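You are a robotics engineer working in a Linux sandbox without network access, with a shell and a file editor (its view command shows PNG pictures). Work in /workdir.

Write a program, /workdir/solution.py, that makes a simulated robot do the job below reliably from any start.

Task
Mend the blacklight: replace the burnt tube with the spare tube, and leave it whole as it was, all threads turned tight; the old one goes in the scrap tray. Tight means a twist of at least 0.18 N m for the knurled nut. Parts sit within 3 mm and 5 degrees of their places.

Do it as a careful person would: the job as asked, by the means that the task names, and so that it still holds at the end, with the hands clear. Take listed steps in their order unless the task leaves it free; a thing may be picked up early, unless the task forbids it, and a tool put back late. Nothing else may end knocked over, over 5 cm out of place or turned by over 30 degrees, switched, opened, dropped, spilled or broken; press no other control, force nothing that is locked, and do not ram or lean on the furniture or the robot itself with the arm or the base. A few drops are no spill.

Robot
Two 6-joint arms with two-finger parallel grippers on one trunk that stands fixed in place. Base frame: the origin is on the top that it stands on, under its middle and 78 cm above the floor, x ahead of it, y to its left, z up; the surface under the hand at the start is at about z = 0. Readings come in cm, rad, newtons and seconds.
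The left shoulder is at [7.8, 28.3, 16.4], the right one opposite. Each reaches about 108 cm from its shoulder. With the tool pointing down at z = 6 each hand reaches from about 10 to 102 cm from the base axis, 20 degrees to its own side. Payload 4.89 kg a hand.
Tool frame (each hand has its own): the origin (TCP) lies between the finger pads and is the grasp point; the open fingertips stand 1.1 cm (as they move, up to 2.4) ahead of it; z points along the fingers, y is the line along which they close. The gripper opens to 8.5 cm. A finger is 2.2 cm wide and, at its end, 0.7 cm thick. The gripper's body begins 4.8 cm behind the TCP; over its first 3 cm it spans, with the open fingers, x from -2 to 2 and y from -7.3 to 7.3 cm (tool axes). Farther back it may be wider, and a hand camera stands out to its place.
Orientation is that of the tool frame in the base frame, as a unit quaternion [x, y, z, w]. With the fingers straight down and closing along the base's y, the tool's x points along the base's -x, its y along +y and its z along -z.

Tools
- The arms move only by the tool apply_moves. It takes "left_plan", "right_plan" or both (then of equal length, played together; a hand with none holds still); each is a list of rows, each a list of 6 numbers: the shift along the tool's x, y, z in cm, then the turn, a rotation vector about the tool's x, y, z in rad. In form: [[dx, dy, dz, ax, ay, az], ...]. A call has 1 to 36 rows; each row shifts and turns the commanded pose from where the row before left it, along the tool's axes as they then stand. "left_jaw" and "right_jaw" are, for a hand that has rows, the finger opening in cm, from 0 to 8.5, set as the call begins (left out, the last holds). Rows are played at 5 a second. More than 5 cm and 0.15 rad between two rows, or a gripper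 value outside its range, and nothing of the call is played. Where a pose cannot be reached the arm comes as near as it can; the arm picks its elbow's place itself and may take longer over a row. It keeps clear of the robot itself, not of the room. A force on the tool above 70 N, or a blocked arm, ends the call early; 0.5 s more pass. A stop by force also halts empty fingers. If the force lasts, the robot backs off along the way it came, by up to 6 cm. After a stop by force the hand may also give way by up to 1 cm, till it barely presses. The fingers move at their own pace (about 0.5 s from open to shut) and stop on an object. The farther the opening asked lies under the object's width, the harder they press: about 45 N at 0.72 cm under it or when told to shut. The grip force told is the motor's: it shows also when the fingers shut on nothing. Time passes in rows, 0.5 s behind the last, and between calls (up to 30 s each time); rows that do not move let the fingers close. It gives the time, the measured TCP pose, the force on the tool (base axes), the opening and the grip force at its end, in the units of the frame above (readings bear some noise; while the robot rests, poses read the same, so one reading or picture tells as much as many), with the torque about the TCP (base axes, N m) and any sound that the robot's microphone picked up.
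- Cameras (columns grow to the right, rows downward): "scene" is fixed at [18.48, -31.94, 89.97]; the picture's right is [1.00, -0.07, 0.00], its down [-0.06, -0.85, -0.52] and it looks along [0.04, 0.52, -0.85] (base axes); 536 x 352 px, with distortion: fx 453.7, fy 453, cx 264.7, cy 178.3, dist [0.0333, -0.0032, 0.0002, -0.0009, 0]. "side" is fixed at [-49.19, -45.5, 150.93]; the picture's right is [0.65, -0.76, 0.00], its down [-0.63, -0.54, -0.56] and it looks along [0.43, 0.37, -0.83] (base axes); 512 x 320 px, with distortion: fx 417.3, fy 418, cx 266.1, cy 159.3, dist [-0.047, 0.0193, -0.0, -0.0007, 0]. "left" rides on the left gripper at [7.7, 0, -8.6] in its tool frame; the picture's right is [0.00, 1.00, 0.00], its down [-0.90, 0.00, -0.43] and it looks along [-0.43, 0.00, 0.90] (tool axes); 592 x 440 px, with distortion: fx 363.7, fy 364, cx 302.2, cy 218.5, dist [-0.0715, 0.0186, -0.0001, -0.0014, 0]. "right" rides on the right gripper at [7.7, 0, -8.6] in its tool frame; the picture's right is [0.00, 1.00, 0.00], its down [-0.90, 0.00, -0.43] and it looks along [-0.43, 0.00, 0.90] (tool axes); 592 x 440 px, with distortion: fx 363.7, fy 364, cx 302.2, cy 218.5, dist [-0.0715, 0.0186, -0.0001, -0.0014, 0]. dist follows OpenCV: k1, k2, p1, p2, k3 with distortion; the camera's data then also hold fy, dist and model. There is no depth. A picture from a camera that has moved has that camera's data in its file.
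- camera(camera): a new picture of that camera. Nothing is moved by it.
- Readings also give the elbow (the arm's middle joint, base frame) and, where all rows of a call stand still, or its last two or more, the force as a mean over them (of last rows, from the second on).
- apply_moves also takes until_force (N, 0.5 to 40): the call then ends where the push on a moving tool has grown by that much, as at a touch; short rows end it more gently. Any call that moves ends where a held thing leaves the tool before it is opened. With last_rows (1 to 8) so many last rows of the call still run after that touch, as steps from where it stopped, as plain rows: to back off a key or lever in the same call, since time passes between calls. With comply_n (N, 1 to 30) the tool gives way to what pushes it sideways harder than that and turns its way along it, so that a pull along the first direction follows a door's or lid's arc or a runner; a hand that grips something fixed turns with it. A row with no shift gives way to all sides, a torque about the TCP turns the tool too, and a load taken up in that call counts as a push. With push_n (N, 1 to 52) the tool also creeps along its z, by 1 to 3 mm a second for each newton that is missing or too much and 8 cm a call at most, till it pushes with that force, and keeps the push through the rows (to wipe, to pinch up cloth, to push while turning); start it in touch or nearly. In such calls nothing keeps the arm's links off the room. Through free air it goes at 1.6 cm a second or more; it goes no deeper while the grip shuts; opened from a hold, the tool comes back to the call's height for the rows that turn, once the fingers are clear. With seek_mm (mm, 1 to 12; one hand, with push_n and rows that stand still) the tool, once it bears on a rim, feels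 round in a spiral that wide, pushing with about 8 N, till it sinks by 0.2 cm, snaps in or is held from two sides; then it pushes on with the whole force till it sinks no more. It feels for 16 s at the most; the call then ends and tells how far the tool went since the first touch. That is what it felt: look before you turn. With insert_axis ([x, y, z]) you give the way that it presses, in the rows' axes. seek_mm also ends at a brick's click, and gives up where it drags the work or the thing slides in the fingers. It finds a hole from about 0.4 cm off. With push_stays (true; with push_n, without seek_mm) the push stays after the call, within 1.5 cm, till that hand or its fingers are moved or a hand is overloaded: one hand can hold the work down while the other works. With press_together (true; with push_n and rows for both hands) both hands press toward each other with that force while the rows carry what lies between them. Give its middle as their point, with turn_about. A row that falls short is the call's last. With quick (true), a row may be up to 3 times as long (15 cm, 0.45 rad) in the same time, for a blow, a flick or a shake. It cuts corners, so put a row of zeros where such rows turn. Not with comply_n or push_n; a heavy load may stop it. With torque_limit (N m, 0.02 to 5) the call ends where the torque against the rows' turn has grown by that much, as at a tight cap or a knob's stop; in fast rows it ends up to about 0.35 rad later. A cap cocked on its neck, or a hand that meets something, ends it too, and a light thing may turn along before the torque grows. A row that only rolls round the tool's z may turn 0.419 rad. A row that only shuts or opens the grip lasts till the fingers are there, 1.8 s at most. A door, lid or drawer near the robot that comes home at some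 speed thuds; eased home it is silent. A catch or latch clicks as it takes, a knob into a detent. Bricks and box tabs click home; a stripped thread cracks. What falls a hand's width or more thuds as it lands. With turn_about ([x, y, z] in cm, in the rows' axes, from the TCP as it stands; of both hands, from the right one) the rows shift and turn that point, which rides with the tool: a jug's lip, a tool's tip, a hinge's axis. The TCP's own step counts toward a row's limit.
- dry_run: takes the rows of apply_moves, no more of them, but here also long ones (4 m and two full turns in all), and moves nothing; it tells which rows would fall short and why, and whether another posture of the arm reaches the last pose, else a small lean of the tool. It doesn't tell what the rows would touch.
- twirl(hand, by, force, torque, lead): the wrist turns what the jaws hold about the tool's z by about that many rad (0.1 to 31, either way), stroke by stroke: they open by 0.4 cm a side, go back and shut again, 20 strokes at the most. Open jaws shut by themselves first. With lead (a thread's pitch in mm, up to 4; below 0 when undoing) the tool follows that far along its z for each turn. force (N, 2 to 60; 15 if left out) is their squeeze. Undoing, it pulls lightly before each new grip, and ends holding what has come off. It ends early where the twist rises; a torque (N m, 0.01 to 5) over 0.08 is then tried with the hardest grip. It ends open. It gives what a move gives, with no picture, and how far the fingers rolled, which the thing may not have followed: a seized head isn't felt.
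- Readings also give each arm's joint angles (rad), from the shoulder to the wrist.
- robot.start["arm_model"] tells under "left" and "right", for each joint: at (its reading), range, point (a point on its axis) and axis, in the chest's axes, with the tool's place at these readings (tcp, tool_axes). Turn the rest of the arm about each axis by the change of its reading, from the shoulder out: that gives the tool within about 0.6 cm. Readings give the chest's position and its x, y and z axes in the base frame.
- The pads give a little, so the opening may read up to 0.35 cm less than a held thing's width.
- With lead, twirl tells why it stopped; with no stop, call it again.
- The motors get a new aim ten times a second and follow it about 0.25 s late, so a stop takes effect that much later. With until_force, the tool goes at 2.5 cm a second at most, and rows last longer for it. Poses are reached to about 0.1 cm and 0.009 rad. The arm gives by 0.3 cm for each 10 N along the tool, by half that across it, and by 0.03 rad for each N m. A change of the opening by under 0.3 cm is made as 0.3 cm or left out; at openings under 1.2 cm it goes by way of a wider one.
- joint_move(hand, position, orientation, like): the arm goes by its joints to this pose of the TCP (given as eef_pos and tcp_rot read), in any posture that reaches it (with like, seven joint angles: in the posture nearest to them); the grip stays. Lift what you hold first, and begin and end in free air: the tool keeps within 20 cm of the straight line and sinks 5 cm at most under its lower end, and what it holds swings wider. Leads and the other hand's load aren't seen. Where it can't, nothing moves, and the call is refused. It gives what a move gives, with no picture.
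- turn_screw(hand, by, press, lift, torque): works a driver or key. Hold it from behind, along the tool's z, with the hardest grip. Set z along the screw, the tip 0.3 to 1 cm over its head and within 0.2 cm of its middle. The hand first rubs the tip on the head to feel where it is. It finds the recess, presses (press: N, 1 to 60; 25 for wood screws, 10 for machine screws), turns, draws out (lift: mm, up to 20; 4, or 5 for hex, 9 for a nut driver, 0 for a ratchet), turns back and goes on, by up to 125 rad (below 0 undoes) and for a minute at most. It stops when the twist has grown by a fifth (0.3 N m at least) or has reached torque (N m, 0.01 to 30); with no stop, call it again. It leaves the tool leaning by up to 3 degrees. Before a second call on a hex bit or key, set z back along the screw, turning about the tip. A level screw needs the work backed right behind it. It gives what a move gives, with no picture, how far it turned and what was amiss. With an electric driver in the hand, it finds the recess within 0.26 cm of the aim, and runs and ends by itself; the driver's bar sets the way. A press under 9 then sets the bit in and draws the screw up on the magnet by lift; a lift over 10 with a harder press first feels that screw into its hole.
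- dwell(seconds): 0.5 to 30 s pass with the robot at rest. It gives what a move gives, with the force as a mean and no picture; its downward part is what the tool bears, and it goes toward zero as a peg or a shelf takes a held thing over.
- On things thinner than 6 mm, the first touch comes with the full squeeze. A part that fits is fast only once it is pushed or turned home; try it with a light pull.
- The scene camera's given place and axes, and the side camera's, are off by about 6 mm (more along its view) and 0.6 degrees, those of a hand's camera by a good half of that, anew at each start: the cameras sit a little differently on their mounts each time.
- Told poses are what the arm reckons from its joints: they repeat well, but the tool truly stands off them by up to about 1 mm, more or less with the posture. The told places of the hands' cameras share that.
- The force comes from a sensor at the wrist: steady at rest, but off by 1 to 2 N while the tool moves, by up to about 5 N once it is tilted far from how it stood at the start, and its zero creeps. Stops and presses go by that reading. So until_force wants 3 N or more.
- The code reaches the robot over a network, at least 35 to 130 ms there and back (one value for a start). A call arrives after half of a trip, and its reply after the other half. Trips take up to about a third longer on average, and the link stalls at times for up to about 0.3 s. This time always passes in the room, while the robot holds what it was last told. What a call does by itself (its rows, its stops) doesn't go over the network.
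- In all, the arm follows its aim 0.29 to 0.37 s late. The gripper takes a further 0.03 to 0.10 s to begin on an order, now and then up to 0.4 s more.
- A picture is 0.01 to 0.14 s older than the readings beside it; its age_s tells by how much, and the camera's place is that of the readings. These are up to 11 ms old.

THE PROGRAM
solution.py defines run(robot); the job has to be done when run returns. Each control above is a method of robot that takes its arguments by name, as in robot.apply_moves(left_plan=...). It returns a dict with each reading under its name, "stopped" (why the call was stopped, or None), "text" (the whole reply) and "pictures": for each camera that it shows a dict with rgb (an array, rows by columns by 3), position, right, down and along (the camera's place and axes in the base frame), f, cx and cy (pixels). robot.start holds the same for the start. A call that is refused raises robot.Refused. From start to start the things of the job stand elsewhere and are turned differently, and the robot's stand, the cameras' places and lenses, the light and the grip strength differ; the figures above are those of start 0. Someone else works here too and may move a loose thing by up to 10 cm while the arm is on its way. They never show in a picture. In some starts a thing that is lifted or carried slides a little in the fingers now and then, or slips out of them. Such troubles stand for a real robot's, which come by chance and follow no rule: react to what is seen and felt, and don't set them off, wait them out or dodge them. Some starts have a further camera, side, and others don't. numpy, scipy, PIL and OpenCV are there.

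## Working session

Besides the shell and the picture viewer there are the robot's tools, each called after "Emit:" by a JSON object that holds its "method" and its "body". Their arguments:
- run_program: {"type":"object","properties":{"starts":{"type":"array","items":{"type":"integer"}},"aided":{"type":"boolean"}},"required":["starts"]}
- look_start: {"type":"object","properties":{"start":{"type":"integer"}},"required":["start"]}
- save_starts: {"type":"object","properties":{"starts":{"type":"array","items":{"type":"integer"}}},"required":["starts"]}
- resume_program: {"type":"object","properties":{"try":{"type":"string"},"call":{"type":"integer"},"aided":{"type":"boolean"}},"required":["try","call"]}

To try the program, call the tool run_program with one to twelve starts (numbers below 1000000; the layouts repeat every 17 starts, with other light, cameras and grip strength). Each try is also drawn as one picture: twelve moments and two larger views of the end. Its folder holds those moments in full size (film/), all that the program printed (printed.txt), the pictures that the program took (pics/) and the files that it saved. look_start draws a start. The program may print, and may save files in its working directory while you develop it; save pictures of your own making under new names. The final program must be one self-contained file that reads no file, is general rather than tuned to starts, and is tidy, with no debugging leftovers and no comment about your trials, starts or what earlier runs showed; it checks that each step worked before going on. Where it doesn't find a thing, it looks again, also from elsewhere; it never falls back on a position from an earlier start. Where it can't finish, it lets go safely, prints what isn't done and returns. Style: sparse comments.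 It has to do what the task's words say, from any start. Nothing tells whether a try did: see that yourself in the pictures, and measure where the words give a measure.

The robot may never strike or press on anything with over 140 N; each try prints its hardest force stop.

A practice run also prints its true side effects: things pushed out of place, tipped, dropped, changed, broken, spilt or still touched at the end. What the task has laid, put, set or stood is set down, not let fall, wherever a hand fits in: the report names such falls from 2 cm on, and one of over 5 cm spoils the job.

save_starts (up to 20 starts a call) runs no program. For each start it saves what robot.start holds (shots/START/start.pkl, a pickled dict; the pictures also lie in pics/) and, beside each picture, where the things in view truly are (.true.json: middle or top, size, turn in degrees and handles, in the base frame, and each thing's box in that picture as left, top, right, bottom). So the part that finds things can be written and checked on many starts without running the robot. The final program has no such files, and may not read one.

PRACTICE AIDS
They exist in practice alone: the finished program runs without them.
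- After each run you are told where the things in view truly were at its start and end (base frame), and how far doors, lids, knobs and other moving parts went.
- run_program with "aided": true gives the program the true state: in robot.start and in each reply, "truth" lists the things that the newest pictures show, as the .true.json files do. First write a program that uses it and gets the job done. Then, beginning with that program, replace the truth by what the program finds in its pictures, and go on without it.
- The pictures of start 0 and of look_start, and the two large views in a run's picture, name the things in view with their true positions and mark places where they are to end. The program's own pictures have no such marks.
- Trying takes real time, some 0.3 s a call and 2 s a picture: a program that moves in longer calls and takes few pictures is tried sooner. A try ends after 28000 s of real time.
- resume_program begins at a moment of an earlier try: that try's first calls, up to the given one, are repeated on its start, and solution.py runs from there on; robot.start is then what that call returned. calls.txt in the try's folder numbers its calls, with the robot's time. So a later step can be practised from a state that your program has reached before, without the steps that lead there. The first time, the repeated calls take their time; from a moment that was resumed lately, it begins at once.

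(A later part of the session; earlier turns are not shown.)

```bash
cd /workdir; cat src/g_job.py
```

```text
# ---------------------------------------------------------------- the job

STROKE, THREAD_LEAD, NUT_FREE, NUT_FIRM = 2 * ROLL_MAX, 0.1 / (2 * PI), 3.5, 1.8
TIGHT = (0.32, 0.3, 0.27, 0.25, 0.23)  # N m, asked of each new grip; the fingers slip at about this


class Job(Worker):
    def __init__(self, robot):
        super().__init__(robot)
        bench = self.bench
        self.pile, self.nut_grips = [], {}
        self.steps = [("look the work over", self.survey)]
        self.steps += [("take a nut off", self.nut_off, nut) for nut in bench.nuts]
        self.steps += [(f"take the {plate.name} off", self.plate_off, plate) for plate in bench.plates[::-1]]
        self.steps += [("put the burnt tube in the scrap tray", self.scrap), ("fit the spare tube", self.tube_in)]
        self.steps += [(f"put the {plate.name} back", self.plate_on, plate) for plate in bench.plates]
        self.steps += [("screw a nut on tight", self.nut_on, nut) for nut in bench.nuts[::-1]]
        self.steps += [("check the result", self.inspect)]

    def run(self):
        """Does each step till it has worked."""
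        while self.steps:
            _, step, *parts = self.steps[0]
            log("STEP", None, None, None, self.steps[0][0])  # DEV
            for _ in range(10):
                try:
                    if step(*parts):
                        break
                except Again:
                    continue
            else:
                raise Trouble("it did not work after several tries")
            self.steps.pop(0)

    def give_up(self):
        """Sets down what is held and takes the hand away."""
        hand = self.hand
        try:
            if hand.load:
                hand.touch(at_height(hand.aim, 1.5))
                self.let_go(openings(hand.load.shape)[-1])
        except Again:
            pass
        hand.grip(min(OPEN, hand.opening + 0.8))
        hand.go(at_height(hand.aim, max(30, hand.aim[2, 3])))

    def on_lamp(self, x, y):
        return carry(self.bench.lamp.pose, [x, y, 0])

    def nut_place(self, nut):
        return self.on_lamp(14.5 * np.sign(self.bench.seats[nut][0, 3]), 7.5)

    def survey(self):
        bench, hand = self.bench, self.right
        if bench.lamp.pose is None:
            self.left.park()
            hand.come_to(down(25, 0, 42, 0))
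        self.find(bench.lamp)
        shape, views = bench.lamp_as_built(True), []
        for x, y, z, yaw in ((0, 0, 24, 0.5), (0, 0, 14, 0.5), (4, 0, 22, 0), (0, 1, 14, -0.5), (0, 4, 24, -0.5),
                             (-4, 0, 22, 1.03)):
            if self.travel(bench.lamp.pose @ down(x, y, z, yaw * PI), OPEN):
                views.append(hand.look())
        if len(views) < 4:
            return False
        mount, pose, worst = calibrate(views, shape, bench.lamp.pose, hand.mount)
        log("calibrated", None, None, None, worst, mount[:3, 3], rotvec(mount[:3, :3]))  # DEV
        if worst < 0.5:
            return False
        hand.mount = mount
        bench.place_lamp(pose)
        view = self.look_over()
        for part in (bench.tray, bench.spare):
            if not bench.search(view, part):
                self.find(part)
        return True

    def holding(self, part):
        if self.hand.load is not part:
            self.take(part)
        if part.shape in (TIPPED_NUT, UPTURNED_NUT):
            self.turn_up(part)
            raise Again

    def turn_up(self, nut):
        """Sets the nut down nearly a quarter turn nearer to upright; it topples the rest of the way."""
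        level = (down(0, 0, 0, 0) @ self.hand.hold)[:3, :3]
        pitch = np.clip(np.arctan2(level[0, 2], level[2, 2]) + PI / 2 - 0.27, 0, 0.85)
        log("TURN UP", None, nut, None, NUTS.index(nut.shape), pitch)  # DEV
        turns = [(flat(0, 0, 0.6, yaw) @ frame(axes=turn([0, -pitch, 0]) @ level), 0.0) for yaw in np.arange(8) * PI / 4]
        end = -np.sign(self.bench.lamp.pose[1, 3] - 2)
        self.lay_aside(self.on_lamp(-17 * end, 5), [0], self.is_handy, turns)

    def holding_well(self, part):
        """Takes the part; True if it then sits in the right hand as it must for fitting."""
        self.holding(part)
        hand = self.hand
        grip = inverse(hand.hold)
        slack = 0.2 if part.shape is NUT else 3.0 if part.shape in PLATES else 1.3
        if (hand is self.right and abs(grip[0, 3] - best_along(part.shape)) < slack and tilt_of(grip) > PI - 0.13
                and grip[2, 3] < fingertip(part.shape.width) + 0.25):
            return True
        self.lay_handy()
        return False

    def is_handy(self, spot):
        """Whether the right hand can grip plainly there."""
        return (all(norm(spot[:2, 3] - hand.base[:2]) > 21 for hand in (self.right, self.left))
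                and self.reaches(self.right, down(*spot[:2, 3], 2.6, -PI / 2)))

    def lay_handy(self):
        part, yaw = self.hand.load, yaw_of(self.bench.lamp.pose)
        log("RELAY", None, part)  # DEV
        self.lay_aside(part.pose[:3, 3] * [0.5, 0.5, 0] + self.on_lamp(0, 8) / 2, [yaw, yaw + PI / 2], self.is_handy)

    def rolled(self, spot, roll):
        """The right hand's pose over a spot with its wrist rolled so far."""
        hand = self.right
        return hand.around_base(*hand.polar(down(*spot, 0))[:3], roll)

    def roll_to(self, roll, jaw, threaded=True, **options):
        hand = self.right
        angle = roll - hand.polar(hand.aim)[3]
        return hand.stroke(angle, angle * THREAD_LEAD * threaded, jaw, **options)

    def pull_test(self):
        """True if the nut in the fingers is fast on its stud; if it is not, it ends a little above it."""
        hand = self.right
        start = hand.aim
        fast = hand.touch(shifted(start, UP * 0.7), 3, 0.2)
        if fast:
            hand.go(start, settle=0)
        return fast

    def nut_off(self, nut):
        bench, hand = self.bench, self.right
        if nut in bench.mounted:
            self.look_over()
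            depth = fingertip(NUT.width) - 0.55
            if not self.travel(self.rolled(nut.pose[:3, 3] + UP * 7, ROLL_MAX), NUT_FREE):
                raise Trouble("a nut is out of reach")
            if not bench.track(hand.look(), nut):
                return False
            tool = self.rolled(nut.pose[:3, 3] + UP * depth, ROLL_MAX)
            hand.go(at_height(tool, hand.aim[2, 3]), shifted(tool, UP * 2.5))
            if hand.touch(tool, 5, 0.5) and apart(hand.aim, tool) > 0.3:
                return False
            for stroke in range(16):
                self.roll_to(-ROLL_MAX, squeeze(NUT) if stroke else NUT_FIRM)
                if not hand.pressing:
                    bench.mounted.remove(nut)
                    nut.lost = True
                    return False
                if stroke >= 3 and not self.pull_test():
                    break
                self.roll_to(ROLL_MAX, NUT_FREE, False)
            else:
                raise Trouble("a nut does not come off")
            bench.mounted.remove(nut)
            self.nut_grips[nut] = tool[:3, 3]
            hand.load, hand.hold = nut, inverse(down(0, 0, depth, 0))
            self.lift()
        self.holding(nut)

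        def off_the_way(spot):
            return abs(carry(inverse(bench.lamp.pose), spot[:3, 3])[0]) > PLATE_END + 4

        return self.lay_aside(self.nut_place(nut), [0], off_the_way)

    def plate_off(self, plate):
        bench = self.bench
        if plate in bench.mounted:
            view = self.look_over()
            if self.pile and not bench.track(view, self.pile[-1]):
                self.find(self.pile[-1])
        self.holding(plate)
        laid = None
        if self.pile and not self.pile[-1].lost and tilt_of(self.pile[-1].pose) < 0.02:
            below = self.pile[-1]
            laid = self.lay(Part(below.shape, below.pose), frame(UP * (below.shape.top + plate.shape.top)))
        if laid is None:
            yaw = yaw_of(bench.lamp.pose)
            laid = self.lay_aside(self.on_lamp(0, 9.6), [yaw])
        if laid:
            self.pile.append(plate)
        return laid

    def scrap(self):
        bench, tube, tray = self.bench, self.bench.burnt, self.bench.tray
        if not self.hand.load:
            self.find(tray)
        self.holding(tube)
        for x, y in ((0, 0), (-1.2, 1.2), (1.2, 1.2), (-1.2, -1.2), (1.2, -1.2)):
            laid = self.lay(tray, frame([x, y, TRAY_FLOOR - TRAY.top + 0.8]))
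            if laid is not None:
                return not self.hand.load and self.is_scrapped()
        raise Trouble("the scrap tray is out of reach")

    def is_scrapped(self):
        bench, tube = self.bench, self.bench.burnt
        if not bench.track(self.find(bench.tray), tube):
            self.find(tube)
        ends = carry(inverse(bench.tray.pose) @ tube.pose, [[-6.8, 0, 0], [6.8, 0, 0]])
        return bool(np.all(abs(ends[:, :2]) < TRAY.size[:2] / 2) and np.all(ends[:, 2] < 0.7))

    def offer(self, part, seat, gap, turns=None):
        """Takes the part and lines it up over its seat on the lamp; gives the opening for letting go."""
        bench = self.bench
        if bench.lamp.lost:
            self.find(bench.lamp)
        if not self.holding_well(part):
            return None
        plan = self.plan_placing(bench.lamp.pose @ seat, turns and turns())
        if plan:
            twin, _, opening, ways = plan
            if self.hand.go(*ways) and self.line_up(bench.lamp, seat @ twin, gap, 0.06):
                return opening
            if bench.lamp.lost:
                return None
        self.hand.go(self.hand.raised(self.hand.aim, 9.7))
        self.lay_handy()
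        return None

    def is_seated(self, part, view):
        """Whether the picture shows the part at its seat on the lamp."""
        bench = self.bench
        if not bench.track(view, bench.lamp):
            return False
        seat = bench.seat(part)
        spread = [0.15, 0.15, 0.3, 0, 0, 0] if part.shape is NUT else [0.2, 0.2, 0.3, 0.01, 0.02, 0.02]
        match = locate(view, part.shape, seat, spread)
        log("seated?", match, part, inverse(seat) @ match.pose)  # DEV
        ends = corners(box(part.shape.size[0] / 2, 0, 0))
        return match.good and bool(np.all(abs(carry(match.pose, ends) - carry(seat, ends)) < [0.35, 0.35, 0.4]))

    def confirm(self, part):
        """After letting go: looks whether the part sits at its place, if need be from another side."""
        bench, hand = self.bench, self.right
        part.pose = bench.seat(part)
        bench.mounted.add(part)
        for yaw in (None, 0.5 * PI, -0.5 * PI):
            if yaw is not None and not self.travel(bench.lamp.pose @ down(0, 0, 20, yaw), OPEN):
                continue
            if self.is_seated(part, hand.look()):
                return True
        bench.mounted.remove(part)
        part.lost = True
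        return False

    def tube_in(self):
        bench, hand, tube = self.bench, self.right, self.bench.spare
        opening = self.offer(tube, bench.seats[tube], 2.3, lambda: [t for t in twins(SPARE) if not t[1]])
        if not opening:
            return False
        rest = hand.force[2]
        hand.touch(shifted(hand.aim, UP * (TUBE_Z - 0.3 - tube.pose[2, 3])))
        while not hand.heard("snap") and hand.force[2] - rest < 28 and tube.pose[2, 3] > TUBE_Z - 1.6:
            hand.go(shifted(hand.aim, -UP * 0.12), settle=2)
        log("snapped", None, tube, None, hand.heard("snap"), tube.pose[2, 3])  # DEV
        if not hand.heard("snap") and len(tube.mistaken) < 3:
            tube.mistaken.append(tube.pose)
            hand.go(hand.raised(hand.aim, 8.7), step=1.5)
            return False
        self.let_go(opening)
        return self.confirm(tube)

    def plate_on(self, plate):
        bench, hand = self.bench, self.right
        seat = bench.seats[plate]
        aside = np.append(RANDOM.normal(size=2) * 0.06, 0) * bool(plate.mistaken)
        opening = self.offer(plate, shifted(seat, aside), STUD_TOP + 0.7 + plate.shape.top - seat[2, 3])
        if not opening:
            return False
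        for z, force in ((STUD_TOP + plate.shape.top - 0.8, 4), (seat[2, 3] - 0.4, 6)):
            hand.touch(shifted(hand.aim, UP * (z - plate.pose[2, 3])), force, 0.3)
            seen = hand.measure_hold(hand.look())
            if not seen or tilt_of(plate.pose) > 0.035 or plate.pose[2, 3] > max(z, seat[2, 3]) + 0.4:
                log("CAUGHT", None, plate)  # DEV
                plate.mistaken.append(plate.pose)
                hand.go(hand.raised(hand.aim, 8.7), step=1.5)
                return False
        self.let_go(opening)
        return self.confirm(plate)

    def nut_on(self, nut):
        bench, hand = self.bench, self.right
        aside = np.append(RANDOM.normal(size=2) * 0.07, 0) * bool(nut.mistaken)
        entry = at_height(shifted(bench.seats[nut], aside), STUD_TOP + NUT.top)

        def wound_back():
            tool = self.rolled(carry(bench.lamp.pose, entry[:3, 3]) + UP * 2, -ROLL_MAX)
            return [(flat(0, 0, 0, yaw_of(tool) - yaw_of(bench.lamp.pose)), 0.0)]

        if not self.offer(nut, entry, 0.7, wound_back):
            return False
        hand.touch(shifted(hand.aim, -UP * 1.5), 3, 0.3)
        hand.go(shifted(hand.aim, -UP * 0.06))
        self.roll_to(ROLL_MAX, None, torque_limit=0.15)
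        if not self.pull_test():
            log("NOT ENGAGED", None, nut)  # DEV
            nut.mistaken.append(nut.pose)
            return False
        hand.load = None
        bench.mounted.add(nut)
        # Gripping the nut draws the lamp along, so it is gripped just where it was undone.
        offset = self.nut_grips.get(nut, hand.aim[:3, 3]) + UP * 0.5 - hand.aim[:3, 3]
        if norm(offset[:2]) < 0.4:
            hand.grip(NUT_FREE)
            hand.go(shifted(hand.aim, offset * [1, 1, nut in self.nut_grips]), settle=0)
        for _ in range(12):
            self.roll_to(-ROLL_MAX, NUT_FREE, False)
            if not self.roll_to(ROLL_MAX, squeeze(NUT), torque_limit=0.12):
                break
        tight = self.tighten()
        hand.grip(NUT_FREE)
        hand.go(shifted(hand.aim, UP * 6), step=2.5)
        if not (tight and self.confirm(nut)):
            raise Trouble("a nut does not go down tight")
        return True

    def tighten(self):
        hand = self.right
        for wanted in TIGHT:
            self.roll_to(min(hand.polar(hand.aim)[3] - 0.1, 0.8), NUT_FREE, False)
            rest = hand.reading("torque")[2]
            hand.grip(NUT_FIRM)
            for _ in range(24):
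                hand.play([hand.aim @ frame(axes=turn(UP * 0.05))] * 2)
                log("twist", None, None, None, hand.reading("torque")[2] - rest)  # DEV
                if hand.reading("torque")[2] - rest > wanted:
                    return True
        return False

    def inspect(self):
        """A last look at the lamp and the tray, which also takes the hand clear."""
        self.find(self.bench.lamp)
        if self.is_scrapped():
            return True
        self.scrap()
        return False


def run(robot):
    job = Job(robot)
    log_start(robot, job)  # DEV
    try:
        job.run()
    except (Trouble, robot.Refused) as trouble:
        log("TROUBLE", None, None, None, trouble)  # DEV
        job.give_up()
        print(f"Stopped, because {trouble}. Not done: " + "; ".join(step[0] for step in job.steps) + ".")
    else:
        print("The blacklight is mended and the burnt tube lies in the scrap tray.")
```

```bash
cd /workdir; cat src/e_bench.py
```

```text
# ---------------------------------------------------------------- what stands on the table

class Part:
    """A thing and where it was last seen; lost if it is known not to be there any more."""

    def __init__(self, shape, pose=None):
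        self.shape, self.name, self.pose = shape, shape.name, pose
        self.lost = pose is None
        self.mistaken = []


def filled(solid, spacing):
    ticks = map(np.linspace, *solid, np.ceil((solid[1] - solid[0]) / spacing).astype(int) + 1)
    return np.stack(np.meshgrid(*ticks), -1).reshape(-1, 3)


def tool_points(opening):
    """Points of the fingers, the gripper's body, its camera and the wrist, in the tool frame."""
    tip, gap = fingertip(opening), opening / 2
    points = [filled(box(2.0, 6.5 + 0.17 * gap, (-8.5, -6.2)), 1.5), filled(box((5, 10), 2.5, (-10, -7)), 1.5),
              filled(box(4.0, 4.0, (-20, -8.5)), 4.0)]
    for side in (-1, 1):
        points.append(filled(box(1.1, sorted([side * gap, side * (gap + 0.7)]), (tip - 3.9, tip)), [1.1, 0.35, 1]))
        points.append(filled(box(0.9, sorted([side * gap, side * (gap + 1.4)]), (tip - 4.5, tip - 0.6)), [2, 0.35, 1]))
        points.append(filled(box(1.7, sorted([side * gap, side * (gap + 3.1)]), (-4.8, tip - 4.3)), 1.2))
        points.append(filled(box(1.7, [side * (4.8 + 0.6 * gap)] * 2, (-5.5, -4.5)), 1.2))
    return np.vstack(points)


def tilt_of(pose):
    return float(np.arccos(np.clip(pose[2, 2], -1, 1)))


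def apart(a, b):
    return norm(a[:3, 3] - b[:3, 3])


def angle_between(a, b):
    return norm(rotvec(a[:3, :3].T @ b[:3, :3]))


def covered(points, parts, margin):
    return np.any([np.all(abs(carry(inverse(part.pose), points)[..., :2]) < part.shape.size[:2] / 2 + margin, -1)
                   for part in parts], 0)


def guises(shape, pose):
    """The ways in which a thing that is about here may lie; a nut may also rest on its collar and its rim."""
    if shape not in NUTS:
        return [(shape, pose)]
    bottom = flat(*pose[:2, 3], pose[2, 3] - shape.height / 2, yaw_of(pose))
    ways = [(guise, bottom @ flat(0, 0, guise.height / 2, yaw)) for guise in NUTS for yaw in guise.yaws]
    return ways + [(guise, way @ frame(axes=turn([0, -0.75, 0]))) for guise, way in ways if guise is TIPPED_NUT]


def best_of(matches, share=0.73):
    """The best match. An upturned nut has all the edges of an upright one, and its collar's rim shows only in part."""
    best = max(matches, key=lambda match: match.score)
    upturned = [match for match in matches if best.shape is NUT and match.shape is UPTURNED_NUT
                and apart(match.pose, best.pose) < 1 and match.edges > share * best.edges]
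    return max(upturned, key=lambda match: match.edges, default=best)


def likely(match):
    """Where a thing is expected, clear edges make up for glare on its colours."""
    return match.good or match.edges > 0.7 and match.colour > 0.4 and match.shown > 0.12


def looks_right(view, match):
    """The burnt tube is blackened near its ends, and the spare is not."""
    if match.shape not in (*TUBES, DISTANT_SPARE):
        return True
    shades = []
    for xs in (np.linspace(4.3, 5.1, 5), np.linspace(1, 3, 5)):
        pixels = draw(view, match.pose, np.outer([*xs, *-xs], ray(0)))
        shades.append(view.pick(view.rgb.mean(2), pixels)[view.pick(view.clear, pixels) > 0])
    return all(map(len, shades)) and (np.median(shades[0]) < 0.7 * np.median(shades[1])) == (match.shape is BURNT)


class Bench:
    """What is known of the things on the table. seats are their places in the lamp's frame."""

    def __init__(self, arm_bases):
        self.lamp, self.tray, self.leaflet = Part(lamp_shape()), Part(TRAY), Part(LEAFLET)
        self.burnt, self.spare = Part(BURNT), Part(SPARE)
        self.plates, self.nuts = [Part(shape) for shape in PLATES], [Part(NUT), Part(NUT)]
        self.parts = [self.lamp, self.tray, self.leaflet, self.burnt, self.spare, *self.plates, *self.nuts]
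        self.seats = {self.burnt: frame(UP * TUBE_Z), self.spare: frame(UP * TUBE_Z)}
        z = HOUSING_TOP
        for plate in self.plates:
            self.seats[plate] = frame(UP * (z + plate.shape.top))
            z += plate.shape.height
        for nut, end in zip(self.nuts, (1, -1)):
            self.seats[nut] = frame([end * STUD_X, 0, z + NUT.top])
        self.mounted = {self.burnt, *self.plates, *self.nuts}
        self.pillars = [(base[:2], 11.5) for base in arm_bases] + [(np.zeros(2), 5.5)]
        self.overviews, self.vacated = [], []

    def seat(self, part):
        return self.lamp.pose @ self.seats[part]

    def others(self, part):
        return [other for other in self.parts if other is not part and not other.lost]

    def lamp_as_built(self, loose_edges=False):
        plates = [plate.shape for plate in self.plates if plate in self.mounted]
        ends = [np.sign(self.seats[nut][0, 3]) for nut in self.nuts if nut in self.mounted]
        return lamp_shape(plates, ends, loose_edges)

    def place_lamp(self, pose):
        self.lamp.pose, self.lamp.lost = pose, False
        for part in self.mounted:
            part.pose, part.lost = self.seat(part), False

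    def clearance(self, points, part=None):
        """The least distance of these points from the table and from all known things but this part."""
        least = points[:, 2].min()
        for other in self.others(part):
            local = carry(inverse(other.pose), points[points[:, 2] < other.pose[2, 3] + other.shape.height + 4])
            for low, high in other.shape.bulk if len(local) else ():
                least = min(least, np.linalg.norm(np.maximum(np.maximum(low - local, local - high), 0), axis=1).min())
        return least

    def shows(self, part, points, eye):
        """Whether no other known thing hides these points of the part from the eye."""
        sights = [(other.shape.bulk, carry(inverse(other.pose), [eye, *points])) for other in self.others(part)]
        return all(in_sight(bulk, local[1:], local[0]).all() for bulk, local in sights)

    def clear_of_robot(self, points):
        """The robot's bases widen above the table, and the arm does not mind what it holds."""
        points = points[points[:, 2] > 2.5]
        return all(np.all(np.linalg.norm(points[:, :2] - axis, axis=1) > radius) for axis, radius in self.pillars)

    def sunk(self, part, pose):
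        """How deep the part would stick in what is under it; below 0 if it would float."""
        points = carry(pose, filled(box(*(part.shape.size[:2] / 2 - 0.35), [-part.shape.height / 2] * 2), 0.35))
        ground = np.zeros(len(points))
        for other in self.others(part):
            local = carry(inverse(other.pose), points)[:, :2]
            for low, high in other.shape.bulk:
                if norm((high - low)[:2]) > 1:
                    over = np.all((local > low[:2]) & (local < high[:2]), axis=1)
                    ground[over] = np.maximum(ground[over], other.pose[2, 3] + high[2])
        return (ground - points[:, 2]).max()

    def survey(self, view):
        """Takes in a picture of the table from high up."""
        self.overviews, self.vacated = self.overviews + [view], []
        leaflet, match = self.leaflet, None
        if not leaflet.lost:
            match = locate(view, LEAFLET, leaflet.pose, [0.4, 0.4, 0, 0, 0, 0.015])
        if not (match and match.good):
            match = max((locate(view, LEAFLET, self.lamp.pose @ frame([x, 25.5, 0]), [2.5, 1.6, 0, 0, 0, 0.08], 3000)
                         for x in range(-12, 13, 4)), key=lambda fit: fit.score)
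        log("leaflet", match, leaflet)  # DEV
        if match.good and match.score > 0.29:
            leaflet.pose, leaflet.lost = match.pose, False

    def bare(self, points):
        """Where nothing unknown stands: the table shows bare there, or did before a known thing covered it."""
        shown = [view.pick((view.colours["bare"] > 0.5) & (view.clear > 0), view.project(points * [1, 1, 0]))
                 for view in self.overviews]
        return shown[-1] | np.any(shown, 0) & covered(points, self.others(None) + self.vacated, 2.0)

    def free_spots(self, part, near, yaws, spacing, cell=0.4):
        """Level poses on bare table with room for the fingers, the nearest first."""
        xs, ys = np.arange(1, 45, cell), np.arange(-60, 60, cell)
        grid = np.stack(np.meshgrid(xs, ys, [0], indexing="ij"), -1)[:, :, 0]
        shape, spots = part.shape, []
        free = self.bare(grid) & ~covered(grid, self.others(part), 0.3)
        for axis, radius in self.pillars:
            free &= np.linalg.norm(grid[..., :2] - axis, axis=2) > radius + 0.5
        ticks = np.arange(-32, 33) * cell
        for yaw in yaws:
            along, across, _ = abs(np.stack(np.meshgrid(ticks, ticks, [0], indexing="ij"), -1)[:, :, 0]
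                                   @ turn(UP * yaw)).transpose(2, 0, 1)
            footprint = (along < shape.size[0] / 2 + 0.6) & (across < shape.width / 2 + 0.6)
            footprint |= (along < min(4.5, shape.size[0] / 2 + 1.8)) & (across < shape.width / 2 + 1.6)
            room = cv2.erode(np.uint8(free), np.uint8(footprint), borderValue=0)
            spots += [(norm(spot[:2] - near[:2]), *spot[:2], yaw) for spot in grid[room > 0]]
        chosen = []
        for _, x, y, yaw in sorted(spots):
            pose = flat(x, y, shape.height / 2, yaw)
            if all(apart(pose, other) > spacing for other in chosen):
                chosen.append(pose)
                yield pose

    def levels(self, part, spot):
        """The heights of what the part may lie on at this spot."""
        tops = {0.0}
        for other in self.others(part):
            local = carry(inverse(other.pose), spot)
            if np.all(abs(local[:2]) < other.shape.size[:2] / 2) and tilt_of(other.pose) < 0.02:
                if other is self.lamp:
                    tops |= {BASE_TOP, HOUSING_TOP}
                elif other is self.tray:
                    tops.add(TRAY_FLOOR)
                elif other in self.plates:
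                    tops.add(round(other.pose[2, 3] + other.shape.top, 2))
        return sorted(tops)

    def fit(self, view, part, shape, pose):
        """The part's pose near this one: lying flat on something if that explains the picture."""
        if shape is TRAY:
            return locate(view, shape, pose, [0.6, 0.6, 0, 0, 0, 0.07])
        turns = [0.05 * (shape in PLATES), 0.04, 0.07] if shape not in NUTS else [0, 0, 0.3 * (shape is TIPPED_NUT)]
        free = locate(view, shape, pose, [0.6, 0.6, 0.4, *turns])
        fits = [free]
        for z in np.add(self.levels(part, free.pose[:3, 3]), shape.height / 2):
            if abs(z - free.pose[2, 3]) < 0.8 and tilt_of(free.pose) < 0.15:
                level = flat(*free.pose[:2, 3], z, yaw_of(free.pose))
                match = locate(view, shape, level, [0.3, 0.3, 0, 0, 0, 0.2 * turns[2]], 600)
                fits.append(match._replace(score=match.score + 0.06))
        if fits[1:] and free.pose[2, 3] < shape.height / 2:
            del fits[0]
        return max(fits, key=lambda match: match.score)

    def track(self, view, part, anyhow=False):
        """Follows a thing that should be where it was, or lie anyhow there; False if it is not."""
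        if part is self.lamp or part in self.mounted:
            spread = np.array([0.25, 0.25, 0, 0, 0, 0.01])
            for shape in (self.lamp_as_built(), FOOT):
                stayed, match = settle(view, shape, self.lamp.pose, spread), locate(view, shape, self.lamp.pose, spread)
                match = stayed if stayed.good and stayed.edges > match.edges - 0.1 else match
                if match.good:
                    break
            log("lamp", match, self.lamp)  # DEV
            if match.good:
                self.place_lamp(match.pose)
            self.lamp.lost = not match.good
            return match.good
        ways = guises(part.shape, part.pose) if anyhow or part.shape is NUT else [(part.shape, part.pose)]
        match = best_of([self.fit(view, part, *way) for way in ways])
        log("track", match, part)  # DEV
        part.lost = not (likely(match) and looks_right(view, match))
        if not part.lost:
            part.shape, part.pose = match.shape, match.pose
        return not part.lost

    def refresh(self, view, mover):
        """Follows the loose things that a fallen or dragged part may have pushed; a pile moves as one."""
        view.hide(mover.pose, mover.shape.bulk)
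        near = [part for part in self.others(mover) if part not in self.mounted and apart(part.pose, mover.pose) < 22]
        for part in (self.tray, self.burnt, self.spare):
            if part in near and apart(part.pose, mover.pose) < 14 and not self.track(view, part):
                self.search(view, part)
                part.lost = False
        loose = [part for part in (*self.plates, *self.nuts) if part in near]
        while loose:
            top = max(loose, key=lambda part: part.pose[2, 3])
            pile = [part for part in loose if norm(part.pose[:2, 3] - top.pose[:2, 3]) < 1]
            match = locate(view, top.shape, top.pose, [1.2, 1.2, 0, 0, 0, 0.1 * (top in self.plates)], 2500)
            log("refresh", match, top)  # DEV
            change = match.pose @ inverse(top.pose) if match.good and match.shown > 0.3 else np.eye(4)
            for part in pile:
                part.pose = change @ part.pose
                loose.remove(part)

    def credit(self, view, part, match):
        """How far a match found by searching is to be believed; not at all below 0.3."""
        pose, eye = match.pose, view.camera[:3, 3]
        sight = np.array([eye, 2 * pose[:3, 3] - eye])
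        for other in self.others(part):
            if other is self.leaflet or other.name == part.name:
                start, end = carry(inverse(other.pose), sight)
                if not in_sight(other.shape.bulk, end[None], start)[0]:
                    return 0.0
        if not (match.good and match.shown > 0.7 and pose[0, 3] > -3 and looks_right(view, match)):
            return 0.0
        score = match.score - 0.1 * sum(apart(pose, other) < 1.5 for other in part.mistaken)
        if match.shape not in PLATES:
            return score * self.shows(part, [pose[:3, 3] + UP * 0.8], eye)
        eye = eye_in(view, pose)
        return (score - 0.15 * min(abs(self.sunk(part, pose)), 1.5)) * (eye[2] > 0.4 * norm(eye))

    def candidates(self, view, part):
        """Fits of the part wherever the picture suggests it."""
        eye = view.camera[:3, 3]
        centre, reach = (eye + 0.7 * eye[2] * view.camera[:3, 2]) * [1, 1, 0], min(0.85 * eye[2], 40)
        if part is self.lamp:
            return [locate(view, shape, pose, [0.6, 0.6, 0, 0, 0, 0.04]) for shape in (self.lamp_as_built(True), FOOT)
                    for pose in scan(view, shape, 0, centre, reach, 3)]
        fits, fallen = [], part.pose is not None and part is not self.tray
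        for top in self.levels(part, part.pose[:3, 3]) if fallen else [0.0]:
            if part is self.spare:
                fits += [locate(view, DISTANT_SPARE, pose, [0.5, 0.5, 0.1, 0, 0.03, 0.05], 500)
                         for pose in scan(view, DISTANT_SPARE, top + SPARE.height / 2, centre, reach, 8)]
            shape = NUT if part in self.nuts else part.shape
            if fallen or part is not self.spare:
                fits += [self.fit(view, part, *guise) for pose in scan(view, shape, top + shape.height / 2, centre, reach)
                         for guise in guises(shape, pose)]
        if fallen and part not in self.nuts:
            fits += [self.fit(view, part, part.shape, pose) for pose in self.landings(view, part)]
        return fits

    def search(self, view, part):
        """Looks for the part in the whole picture."""
        fits = [fit._replace(score=self.credit(view, part, fit)) for fit in self.candidates(view, part)]
        fits = [fit for fit in fits if fit.score > 0.3]
        if not fits:
            log("search failed", None, part)  # DEV
            return False
        best = best_of(fits)
        log("search", best, part)  # DEV
        if part is self.lamp:
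            wanted = -PI / 2 if part.pose is None else yaw_of(part.pose)
            self.place_lamp(best.pose @ flat(0, 0, 0, PI * (abs(wrap(yaw_of(best.pose) - wanted)) > PI / 2)))
        else:
            part.shape, part.pose, part.lost = best.shape if part in self.nuts else part.shape, best.pose, False
        return True

    def landings(self, view, part):
        """Poses in which a plate or a tube that fell may lean on something."""
        if part in self.plates:
            leans = [(z, [roll, 0, 0]) for z, roll in product((1.5, 3.0, 5.5, 7.5), (-0.7, -0.25, 0.25, 0.7))]
        else:
            leans = [(z, [0, pitch, 0]) for z, pitch in product((1.5, 3.0, 4.5), (-0.18, -0.06, 0.06, 0.18))]
        spread = [1.5, 1.8, 1.0, 0.2 * (part in self.plates), 0.12, 0.1]
        fits = [locate(view, part.shape, flat(*part.pose[:2, 3], z, yaw_of(part.pose)) @ frame(axes=turn(lean)),
                       spread, 2500) for z, lean in leans if z < part.pose[2, 3] + 1]
        return [fit.pose for fit in sorted(fits, key=lambda fit: -fit.score)[:3]]
```

```bash
cd /workdir; cat src/c_shapes.py src/b_view.py
```

```text
# ---------------------------------------------------------------- the things of the job

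def in_sight(solids, points, eye):
    """Which of these points none of the boxes hides from the eye."""
    shown = np.ones(len(points), bool)
    for low, high in solids:
        with np.errstate(divide="ignore", invalid="ignore"):
            a, b = (low + 0.04 - points) / (eye - points), (high - 0.04 - points) / (eye - points)
        shown &= np.maximum(np.minimum(a, b).max(1), 0) >= np.maximum(a, b).min(1)
    return shown


class Shape:
    """A thing's edges as points, its colours as spots, and the boxes that hide them. x is its length.

    bulk is what the fingers keep clear of; least is the share of edges and colour that a true fit has.
    """

    def __init__(self, name, length, width, height, least=(0.52, 0.75)):
        self.name, self.size, self.least = name, np.array([length, width, height]), least
        self.width, self.height, self.top = width, height, height / 2
        self.edges, self.solids, self.spots = np.zeros((0, 10)), [], {}
        self.bulk, self.yaws = self.solids, np.arange(0, PI, PI / 60)

    def add(self, points, tangents, facing=0.0, radius=0.0):
        """An edge with a radius is a cylinder's outline; one with a facing shows from that side only."""
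        rows = np.zeros((len(points), 10))
        rows[:, :3], rows[:, 3:6], rows[:, 6:9], rows[:, 9] = points, tangents, facing, radius
        self.edges = np.vstack([self.edges, rows])

    def line(self, a, b, radius=0.0):
        step = np.subtract(b, a)
        count = int(2 + 4 * np.sqrt(norm(step)))
        self.add(a + np.outer((np.arange(count) + 0.5) / count, step), step / norm(step), radius=radius)

    def rod(self, a, b, radius):
        self.line(a, b, radius)
        self.line(a, b, -radius)

    def ring(self, centre, radius, axis=UP, outer=False):
        first = np.roll(axis, 1)
        angles = np.linspace(0, 2 * PI, int(10 + 14 * radius), endpoint=False)[:, None]
        out = np.cos(angles) * first + np.sin(angles) * np.cross(axis, first)
        self.add(centre + radius * out, np.cross(axis, out), out if outer else 0.0)

    def rectangle(self, x, y, z):
        for side in (-1, 1):
            self.line((-x, side * y, z), (x, side * y, z))
            self.line((side * x, -y, z), (side * x, y, z))

    def paint(self, colour, xs, ys, z):
        spots = [(x, y, z) for x in {*xs, *np.negative(xs)} for y in {*ys, *np.negative(ys)}]
        self.spots[colour] = np.array([*self.spots.get(colour, []), *spots], float)

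    def include(self, part, centre, with_edges):
        if with_edges:
            self.edges = np.vstack([self.edges, part.edges + [*centre, *[0] * 7]])
        self.solids += [solid + centre for solid in part.solids]
        for colour, spots in part.spots.items():
            self.spots[colour] = np.array([*self.spots.get(colour, []), *(spots + centre)])

    def outline(self, eye):
        """Points and tangents of the edges that show from the eye, given in the thing's frame."""
        points, tangents, facing, radius = np.split(self.edges, [3, 6, 9], axis=1)
        aside = np.cross(tangents, eye - points)
        points = points + radius * aside / (np.linalg.norm(aside, axis=1, keepdims=True) + 1e-9)
        shown = ((facing * (eye - points)).sum(1) >= 0) & in_sight(self.solids, points, eye)
        return points[shown], tangents[shown]


def frame_shape(name, length, width, height, window, rail, colour):
    shape = Shape(name, length, width, height)
    end, half, top = shape.size / 2
    for z in (top, -top):
        shape.rectangle(end, half, z)
    for side in (-1, 1):
        shape.line((side * window, -half, top), (side * window, half, top))
        shape.line((-window, side * (half - rail), top), (window, side * (half - rail), top))
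        shape.solids.append(box(sorted([side * window, side * end]), half, top))
        shape.solids.append(box(end, sorted([side * half, side * (half - rail)]), top))
    shape.paint(colour, (8.1, 9.6), (half - 1.2, half - 0.5), top)
    shape.paint(colour, (1.5, 4.5), (half - rail / 2,), top)
    return shape


def plate_shape(name, *figures):
    shape = frame_shape(name, 2 * PLATE_END, *figures)
    for side in (-1, 1):
        shape.ring((side * STUD_X, 0, shape.top), 0.41)
    return shape


def tube_shape(name, colour, ends):
    shape = Shape(name, 14.6, 1.6, 1.6, least=(0.45, 0.52))
    shape.top, shape.bulk = 0.0, [box(7.3, 0.8, 0.8)]
    shape.rod((-6.8, 0, 0), (0, 0, 0), 0.8)
    shape.rod((0, 0, 0), (6.8, 0, 0), 0.8)
    for side in (-1, 1):
        shape.rod((side * 6.85, 0, 0), (side * 7.3, 0, 0), 0.23)
        shape.line((side * 7.3, -0.15, 0.15), (side * 7.3, 0.15, 0.15))
        for x in (5.6, 6.8):
            shape.ring((side * x, 0, 0), 0.8, ray(0), outer=True)
    shape.solids.append(box(6.8, 0.55, 0.55))
    shape.paint("yellow", (7.0, 7.15), (0,), 0.1)
    shape.paint(colour, (0.7, 2.1, 3.5), (0,), 0.55)
    shape.paint(ends, (4.5, 5.0), (0,), 0.55)
    return shape


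def distant_tube_shape():
    shape = Shape("spare tube", 14.6, 1.6, 1.6, least=(0.45, 0.87))
    shape.top = 0.0
    shape.rod((-5.6, 0, 0), (0, 0, 0), 0.78)
    shape.rod((0, 0, 0), (5.6, 0, 0), 0.78)
    shape.paint("stripe", (0.5, 1.5, 2.5, 3.5, 4.5, 5.3), (0, 0.3), 0.4)
    return shape


def nut_shape(quarters):
    """The nut, tipped by quarter turns: one lays it on its rim with its head towards x, two bring its collar up."""
    axes = turn([0, quarters * PI / 2, 0]).round()
    shape = Shape("knurled nut", *abs(axes) @ [2.6, 2.6, 1.6], least=(0.48, 0.7))
    for z, radius in ((0.79, 1.23), (-0.52, 1.23), (-0.79, 0.91), (0.8, 0.3), (-0.8, 0.41)):
        shape.ring((0, 0, z), radius)
    shape.rod((0, 0, -0.45), (0, 0, 0.7), 1.27)
    for angle in (-0.45, -0.15, 0.15, 0.45) if quarters == 1 else ():
        shape.line(UP * 0.6 - 1.3 * ray(angle), UP * -0.3 - 1.3 * ray(angle))
    shape.edges[:, :9] = (shape.edges[:, :9].reshape(-1, 3) @ axes.T).reshape(-1, 9)
    for angle, (radius, z) in product((0.3, PI / 4, 1.27), ((1.27, (-0.5, 0.78)), (0.91, (-0.78, 0)))):
        shape.solids.append(np.sort(box(*radius * ray(angle)[:2], z) @ axes.T, 0))
    shape.bulk, shape.yaws = [box(*np.minimum(shape.size / 2, 1.2))], [0.0]
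    if quarters == 1:
        shape.paint("yellow", (0.3,), (0.15, 0.35), 1.25)
        shape.paint("yellow", (0.8,), (0.4, 0.6), 0.4)
        shape.top, shape.yaws = 0.0, np.arange(8) * PI / 4
    else:
        reach = 0.5 if quarters else 0.7
        shape.paint("yellow", (0.3, reach), (reach,), 0.8)
    return shape


def leaflet_shape():
    """The leaflet that leans back behind the work; its lower row of pictures is what shows."""
    shape = Shape("leaflet", 42.0, 19.3, 26.5, least=(0.52, 0.35))
    slope = np.radians(62)

    def on_sheet(x, up):
        return np.array([x, up * np.cos(slope) - shape.width / 2, up * np.sin(slope)])

    for left, right, up in ((-21, 21, 0.1), (-20.2, 20.2, 0.85), (10.6, 19.7, 4.9), (10.6, 19.7, 8.9)):
        shape.line(on_sheet(left, up), on_sheet(right, up))
    for x, low, high in (*((10.1 * k, 0.85, 12) for k in range(-2, 3)), (10.6, 4.9, 8.9), (19.7, 4.9, 8.9)):
        shape.line(on_sheet(x, low), on_sheet(x, high))
    shape.spots["purple"] = np.array([on_sheet(*spot) for spot in ((3.5, 7.2), (7.6, 6.0), (14, 6.8), (16, 6.8))])
    shape.spots["dark"] = np.array([on_sheet(x, up) for x in (12, 15, 18) for up in (5.2, 8.6)])
    levels = (0, 1, 2, 3, 4.5, 6, 8, 10, 13, 16, 20, 26.5)
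    shape.bulk = [box(21, (low / np.tan(slope) - shape.width / 2, shape.width / 2), (0, high))
                  for low, high in zip(levels, levels[1:])]
    return shape


def tray_shape():
    shape = Shape("scrap tray", 21.0, 10.0, 2.6, least=(0.35, 0.7))
    shape.rectangle(10.5, 5.0, 1.3)
    shape.rectangle(10.1, 4.6, 1.3)
    for side in (-1, 1):
        shape.solids.append(box(sorted([side * 10.1, side * 10.5]), 5.0, 1.3))
        shape.solids.append(box(10.5, sorted([side * 4.6, side * 5.0]), 1.3))
    shape.solids.append(box(10.5, 5.0, (-1.3, TRAY_FLOOR - 1.3)))
    shape.paint("red", (1, 3, 5, 7, 9.3), (1.8, 3.8), 1.3)
    return shape


def foot_shape():
    """The lamp's foot plate alone, whatever lies on the lamp. Its origin is on the table."""
    shape = Shape("blacklight", 23.6, 9.6, 7.7, least=(0.5, 0.4))
    for z in (0.1, BASE_TOP):
        shape.rectangle(11.78, 4.78, z)
    shape.solids.append(box(11.8, 4.8, (0, BASE_TOP)))
    shape.solids += [box(end * STUD_X + np.array([-0.3, 0.3]), 0.3, (0, STUD_TOP)) for end in (-1, 1)]
    shape.paint("dark", (2, 6, 11), (4.0,), BASE_TOP)
    shape.top = BASE_TOP
    return shape


def lamp_shape(plates=(), nuts=(), loose_edges=False):
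    """The lamp with these plates on it and nuts at these ends."""
    shape = foot_shape()
    for part in (HOUSING, *plates):
        shape.include(part, UP * (shape.top + part.top), loose_edges or not plates)
        shape.top += part.height
    for end in nuts:
        shape.include(NUT, np.array([end * STUD_X, 0, shape.top + NUT.top]), loose_edges)
    return shape


PLATE_END, STUD_X, STUD_TOP, BASE_TOP, HOUSING_TOP, TUBE_Z, TRAY_FLOOR = 10.2, 9.0, 7.7, 0.8, 4.6, 3.2, 0.4
HOUSING = frame_shape("housing", 20.72, 5.78, HOUSING_TOP - BASE_TOP, 7.78, 0.38, "purple")
GUARD = plate_shape("tube guard", 5.6, 0.8, 7.6, 0.6, "yellow")
GUARD.solids += [box((x - 0.15, x + 0.15), 2.2, 0.15) for x in range(-6, 7, 2)]
PANE = plate_shape("filter pane", 5.0, 0.9, 7.2, 0.6, "dark")
PANE.paint("glass", (1, 3.5, 6), (0.9,), 0.2)
PANE.solids.append(box(7.2, 2.0, 0.15))
BEZEL = plate_shape("lamp bezel", 4.4, 0.8, 6.8, 0.7, "pale")
PLATES = (GUARD, PANE, BEZEL)
BURNT, SPARE = TUBES = tube_shape("burnt tube", "pale", "dark"), tube_shape("spare tube", "white", "white")
NUT, TIPPED_NUT, UPTURNED_NUT = NUTS = tuple(map(nut_shape, range(3)))
DISTANT_SPARE, TRAY, LEAFLET, FOOT = distant_tube_shape(), tray_shape(), leaflet_shape(), foot_shape()
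FOOT.solids.append(box(10.4, 2.9, (BASE_TOP, 7.1)))


# ---------------------------------------------------------------- pictures

def box(x, y, z):
    """A box as its low and high corner; each side is a half width or a range."""
    return np.array([side if np.ndim(side) else (-side, side) for side in (x, y, z)], float).T


def corners(solid):
    return np.array([[solid[i, 0], solid[j, 1], solid[k, 2]] for i in (0, 1) for j in (0, 1) for k in (0, 1)])


def fingers(opening):
    """Boxes round the fingers, their links and the gripper's body, in the tool frame."""
    tip, gap = fingertip(opening), opening / 2
    solids = [box(2.2, 6.0, (-6.0, -4.8))]
    for side in (-1, 1):
        solids.append(box(1.15, sorted([side * gap, side * (gap + 0.8)]), (tip - 3.9, tip)))
        solids.append(box(1.0, sorted([side * gap, side * (gap + 1.5)]), (tip - 4.5, tip - 0.8)))
        solids.append(box(1.7, sorted([side * (gap - 0.3), side * (gap + 3.4)]), (-5.5, tip - 3.9)))
    return solids


class View:
    """One picture with its camera, its edges and its colours."""

    def __init__(self, picture, mount):
        axes = Rotation.from_matrix(np.column_stack([picture[k] for k in ("right", "down", "along")]))
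        self.told = frame(picture["position"], axes.as_matrix())
        self.camera = self.told @ mount
        self.focal = np.array([picture["f"], picture.get("fy", picture["f"])])
        self.centre = np.array([picture["cx"], picture["cy"]])
        self.lens = picture.get("dist", np.zeros(5))
        self.rgb = cv2.GaussianBlur(np.asarray(picture["rgb"], np.float32), (0, 0), 0.9)
        self.clear = np.zeros(self.rgb.shape[:2], np.uint8)
        self.clear[3:-3, 3:-3] = 1
        self.fields = {}
        self.find_edges()
        self.find_colours()

    def find_edges(self):
        level = np.log(self.rgb + 14)
        gx, gy = (cv2.Sobel(level, cv2.CV_32F, *order, scale=0.125) for order in ((1, 0), (0, 1)))
        slope = np.sqrt((gx * gx + gy * gy).mean(2))
        angle = 0.5 * np.arctan2(2 * (gx * gy).sum(2), (gx * gx - gy * gy).sum(2))
        noise = float(np.median(slope))
        floor = 0.006 + 1.5 * noise * np.sqrt(140 / (self.rgb.mean(2) + 14))
        rows, columns = np.nonzero((slope > floor) & (self.clear > 0))
        spot, angle, peak = np.column_stack([columns, rows]), angle[rows, columns], slope[rows, columns]
        normal = np.column_stack([np.cos(angle), np.sin(angle)])
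        before, after = (self.sample(slope, spot + side * normal) for side in (-1, 1))
        ridge = (peak > before) & (peak >= after)
        offset = 0.5 * (before - after)[ridge] / (before - 2 * peak + after)[ridge]
        self.edges = spot[ridge] + offset[:, None] * normal[ridge]
        self.slants = np.exp(2j * angle[ridge])
        self.strengths = np.clip(peak / floor[rows, columns] - 0.8, 0, 1)[ridge]
        self.tree = cKDTree(self.key(self.edges, self.slants))
        self.smooth = slope < floor + 0.025

    def find_colours(self):
        grey = np.median(self.rgb[:260][self.rgb[:260].mean(2) > np.percentile(self.rgb[:260].mean(2), 55)], 0)
        r, g, b = np.moveaxis(np.log((self.rgb + 8) / (grey + 8)), 2, 0)
        light = (r + g + b) / 3
        stripes = cv2.morphologyEx(light, cv2.MORPH_TOPHAT, cv2.getStructuringElement(cv2.MORPH_ELLIPSE, (23, 23)))

        def over(value, level, width):
            return np.clip((value - level) / width + 0.5, 0, 1)

        plain = 1 - over(np.maximum(abs(r - g), abs(b - g)), 0.22, 0.15)
        self.colours = {
            "yellow": over(g - b + 0.2 * over(self.rgb[..., 0], 240, 20), 0.38, 0.2) * (1 - over(r - g, 0.68, 0.2)),
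            "red": over(r - g, 0.65, 0.25) * (1 - over(g - b, 0.4, 0.25)) * over(r - b, 0.4, 0.2),
            "purple": over(b - g, 0.3, 0.2) * over(b - r, 0.05, 0.1),
            "dark": plain * (1 - over(light, -0.6, 0.3)),
            "pale": plain * over(light, -0.75, 0.3),
            "bare": plain * self.smooth,
            "white": plain * over(light, -0.2, 0.2),
            "stripe": plain * over(light, -0.3, 0.2) * over(stripes, 0.14, 0.16),
        }
        self.colours["glass"] = np.maximum(self.colours["purple"], over(light, 0.2, 0.2))  # or its glare

    @staticmethod
    def key(pixels, slants):
        return np.column_stack([pixels, 3.5 * slants.real, 3.5 * slants.imag])

    @staticmethod
    def sample(image, pixels):
        return map_coordinates(image, [pixels[..., 1], pixels[..., 0]], order=1)

    def pick(self, image, pixels):
        """The nearest pixels' values; the rim of every such image is empty."""
        height, width = image.shape
        return image[np.clip(pixels[..., 1] + 0.5, 0, height - 1).astype(int),
                     np.clip(pixels[..., 0] + 0.5, 0, width - 1).astype(int)]

    def project(self, points):
        local = (points - self.camera[:3, 3]) @ self.camera[:3, :3]
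        depth = np.maximum(local[..., 2], 0.5)
        x, y = np.clip(local[..., 0] / depth, -1.5, 1.5), np.clip(local[..., 1] / depth, -1.5, 1.5)
        k1, k2, p1, p2, _ = self.lens
        r2 = x * x + y * y
        gain = 1 + r2 * (k1 + k2 * r2)
        u = x * gain + 2 * p1 * x * y + p2 * (r2 + 2 * x * x)
        v = y * gain + 2 * p2 * x * y + p1 * (r2 + 2 * y * y)
        return np.stack([u, v], -1) * self.focal + self.centre

    def hide(self, pose, solids):
        """Leaves out what these boxes cover."""
        for solid in solids:
            hull = cv2.convexHull(self.project(carry(pose, corners(solid))).round().astype(np.int32))
            cv2.fillConvexPoly(self.clear, hull, 0)
            cv2.polylines(self.clear, [hull], True, 0, 5)
        self.fields = {}

    def field(self, blur):
        """For each pixel, the slant of the edges near it, as a complex number no larger than 1."""
        if blur not in self.fields:
            image = np.zeros((*self.clear.shape, 2), np.float32)
            column, row = self.edges.round().astype(int).T
            spacing = np.sqrt(2 / (1 + abs(self.slants.real)))
            value = self.slants * self.strengths / np.sqrt(spacing) * self.clear[row, column]
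            image[row, column] = np.column_stack([value.real, value.imag])
            image = cv2.GaussianBlur(image, (0, 0), blur) * (2.5 * blur)
            slants = image[..., 0] + 1j * image[..., 1]
            self.fields[blur] = (slants / np.maximum(abs(slants), 1) * self.clear).astype(np.complex64)
        return self.fields[blur]
```

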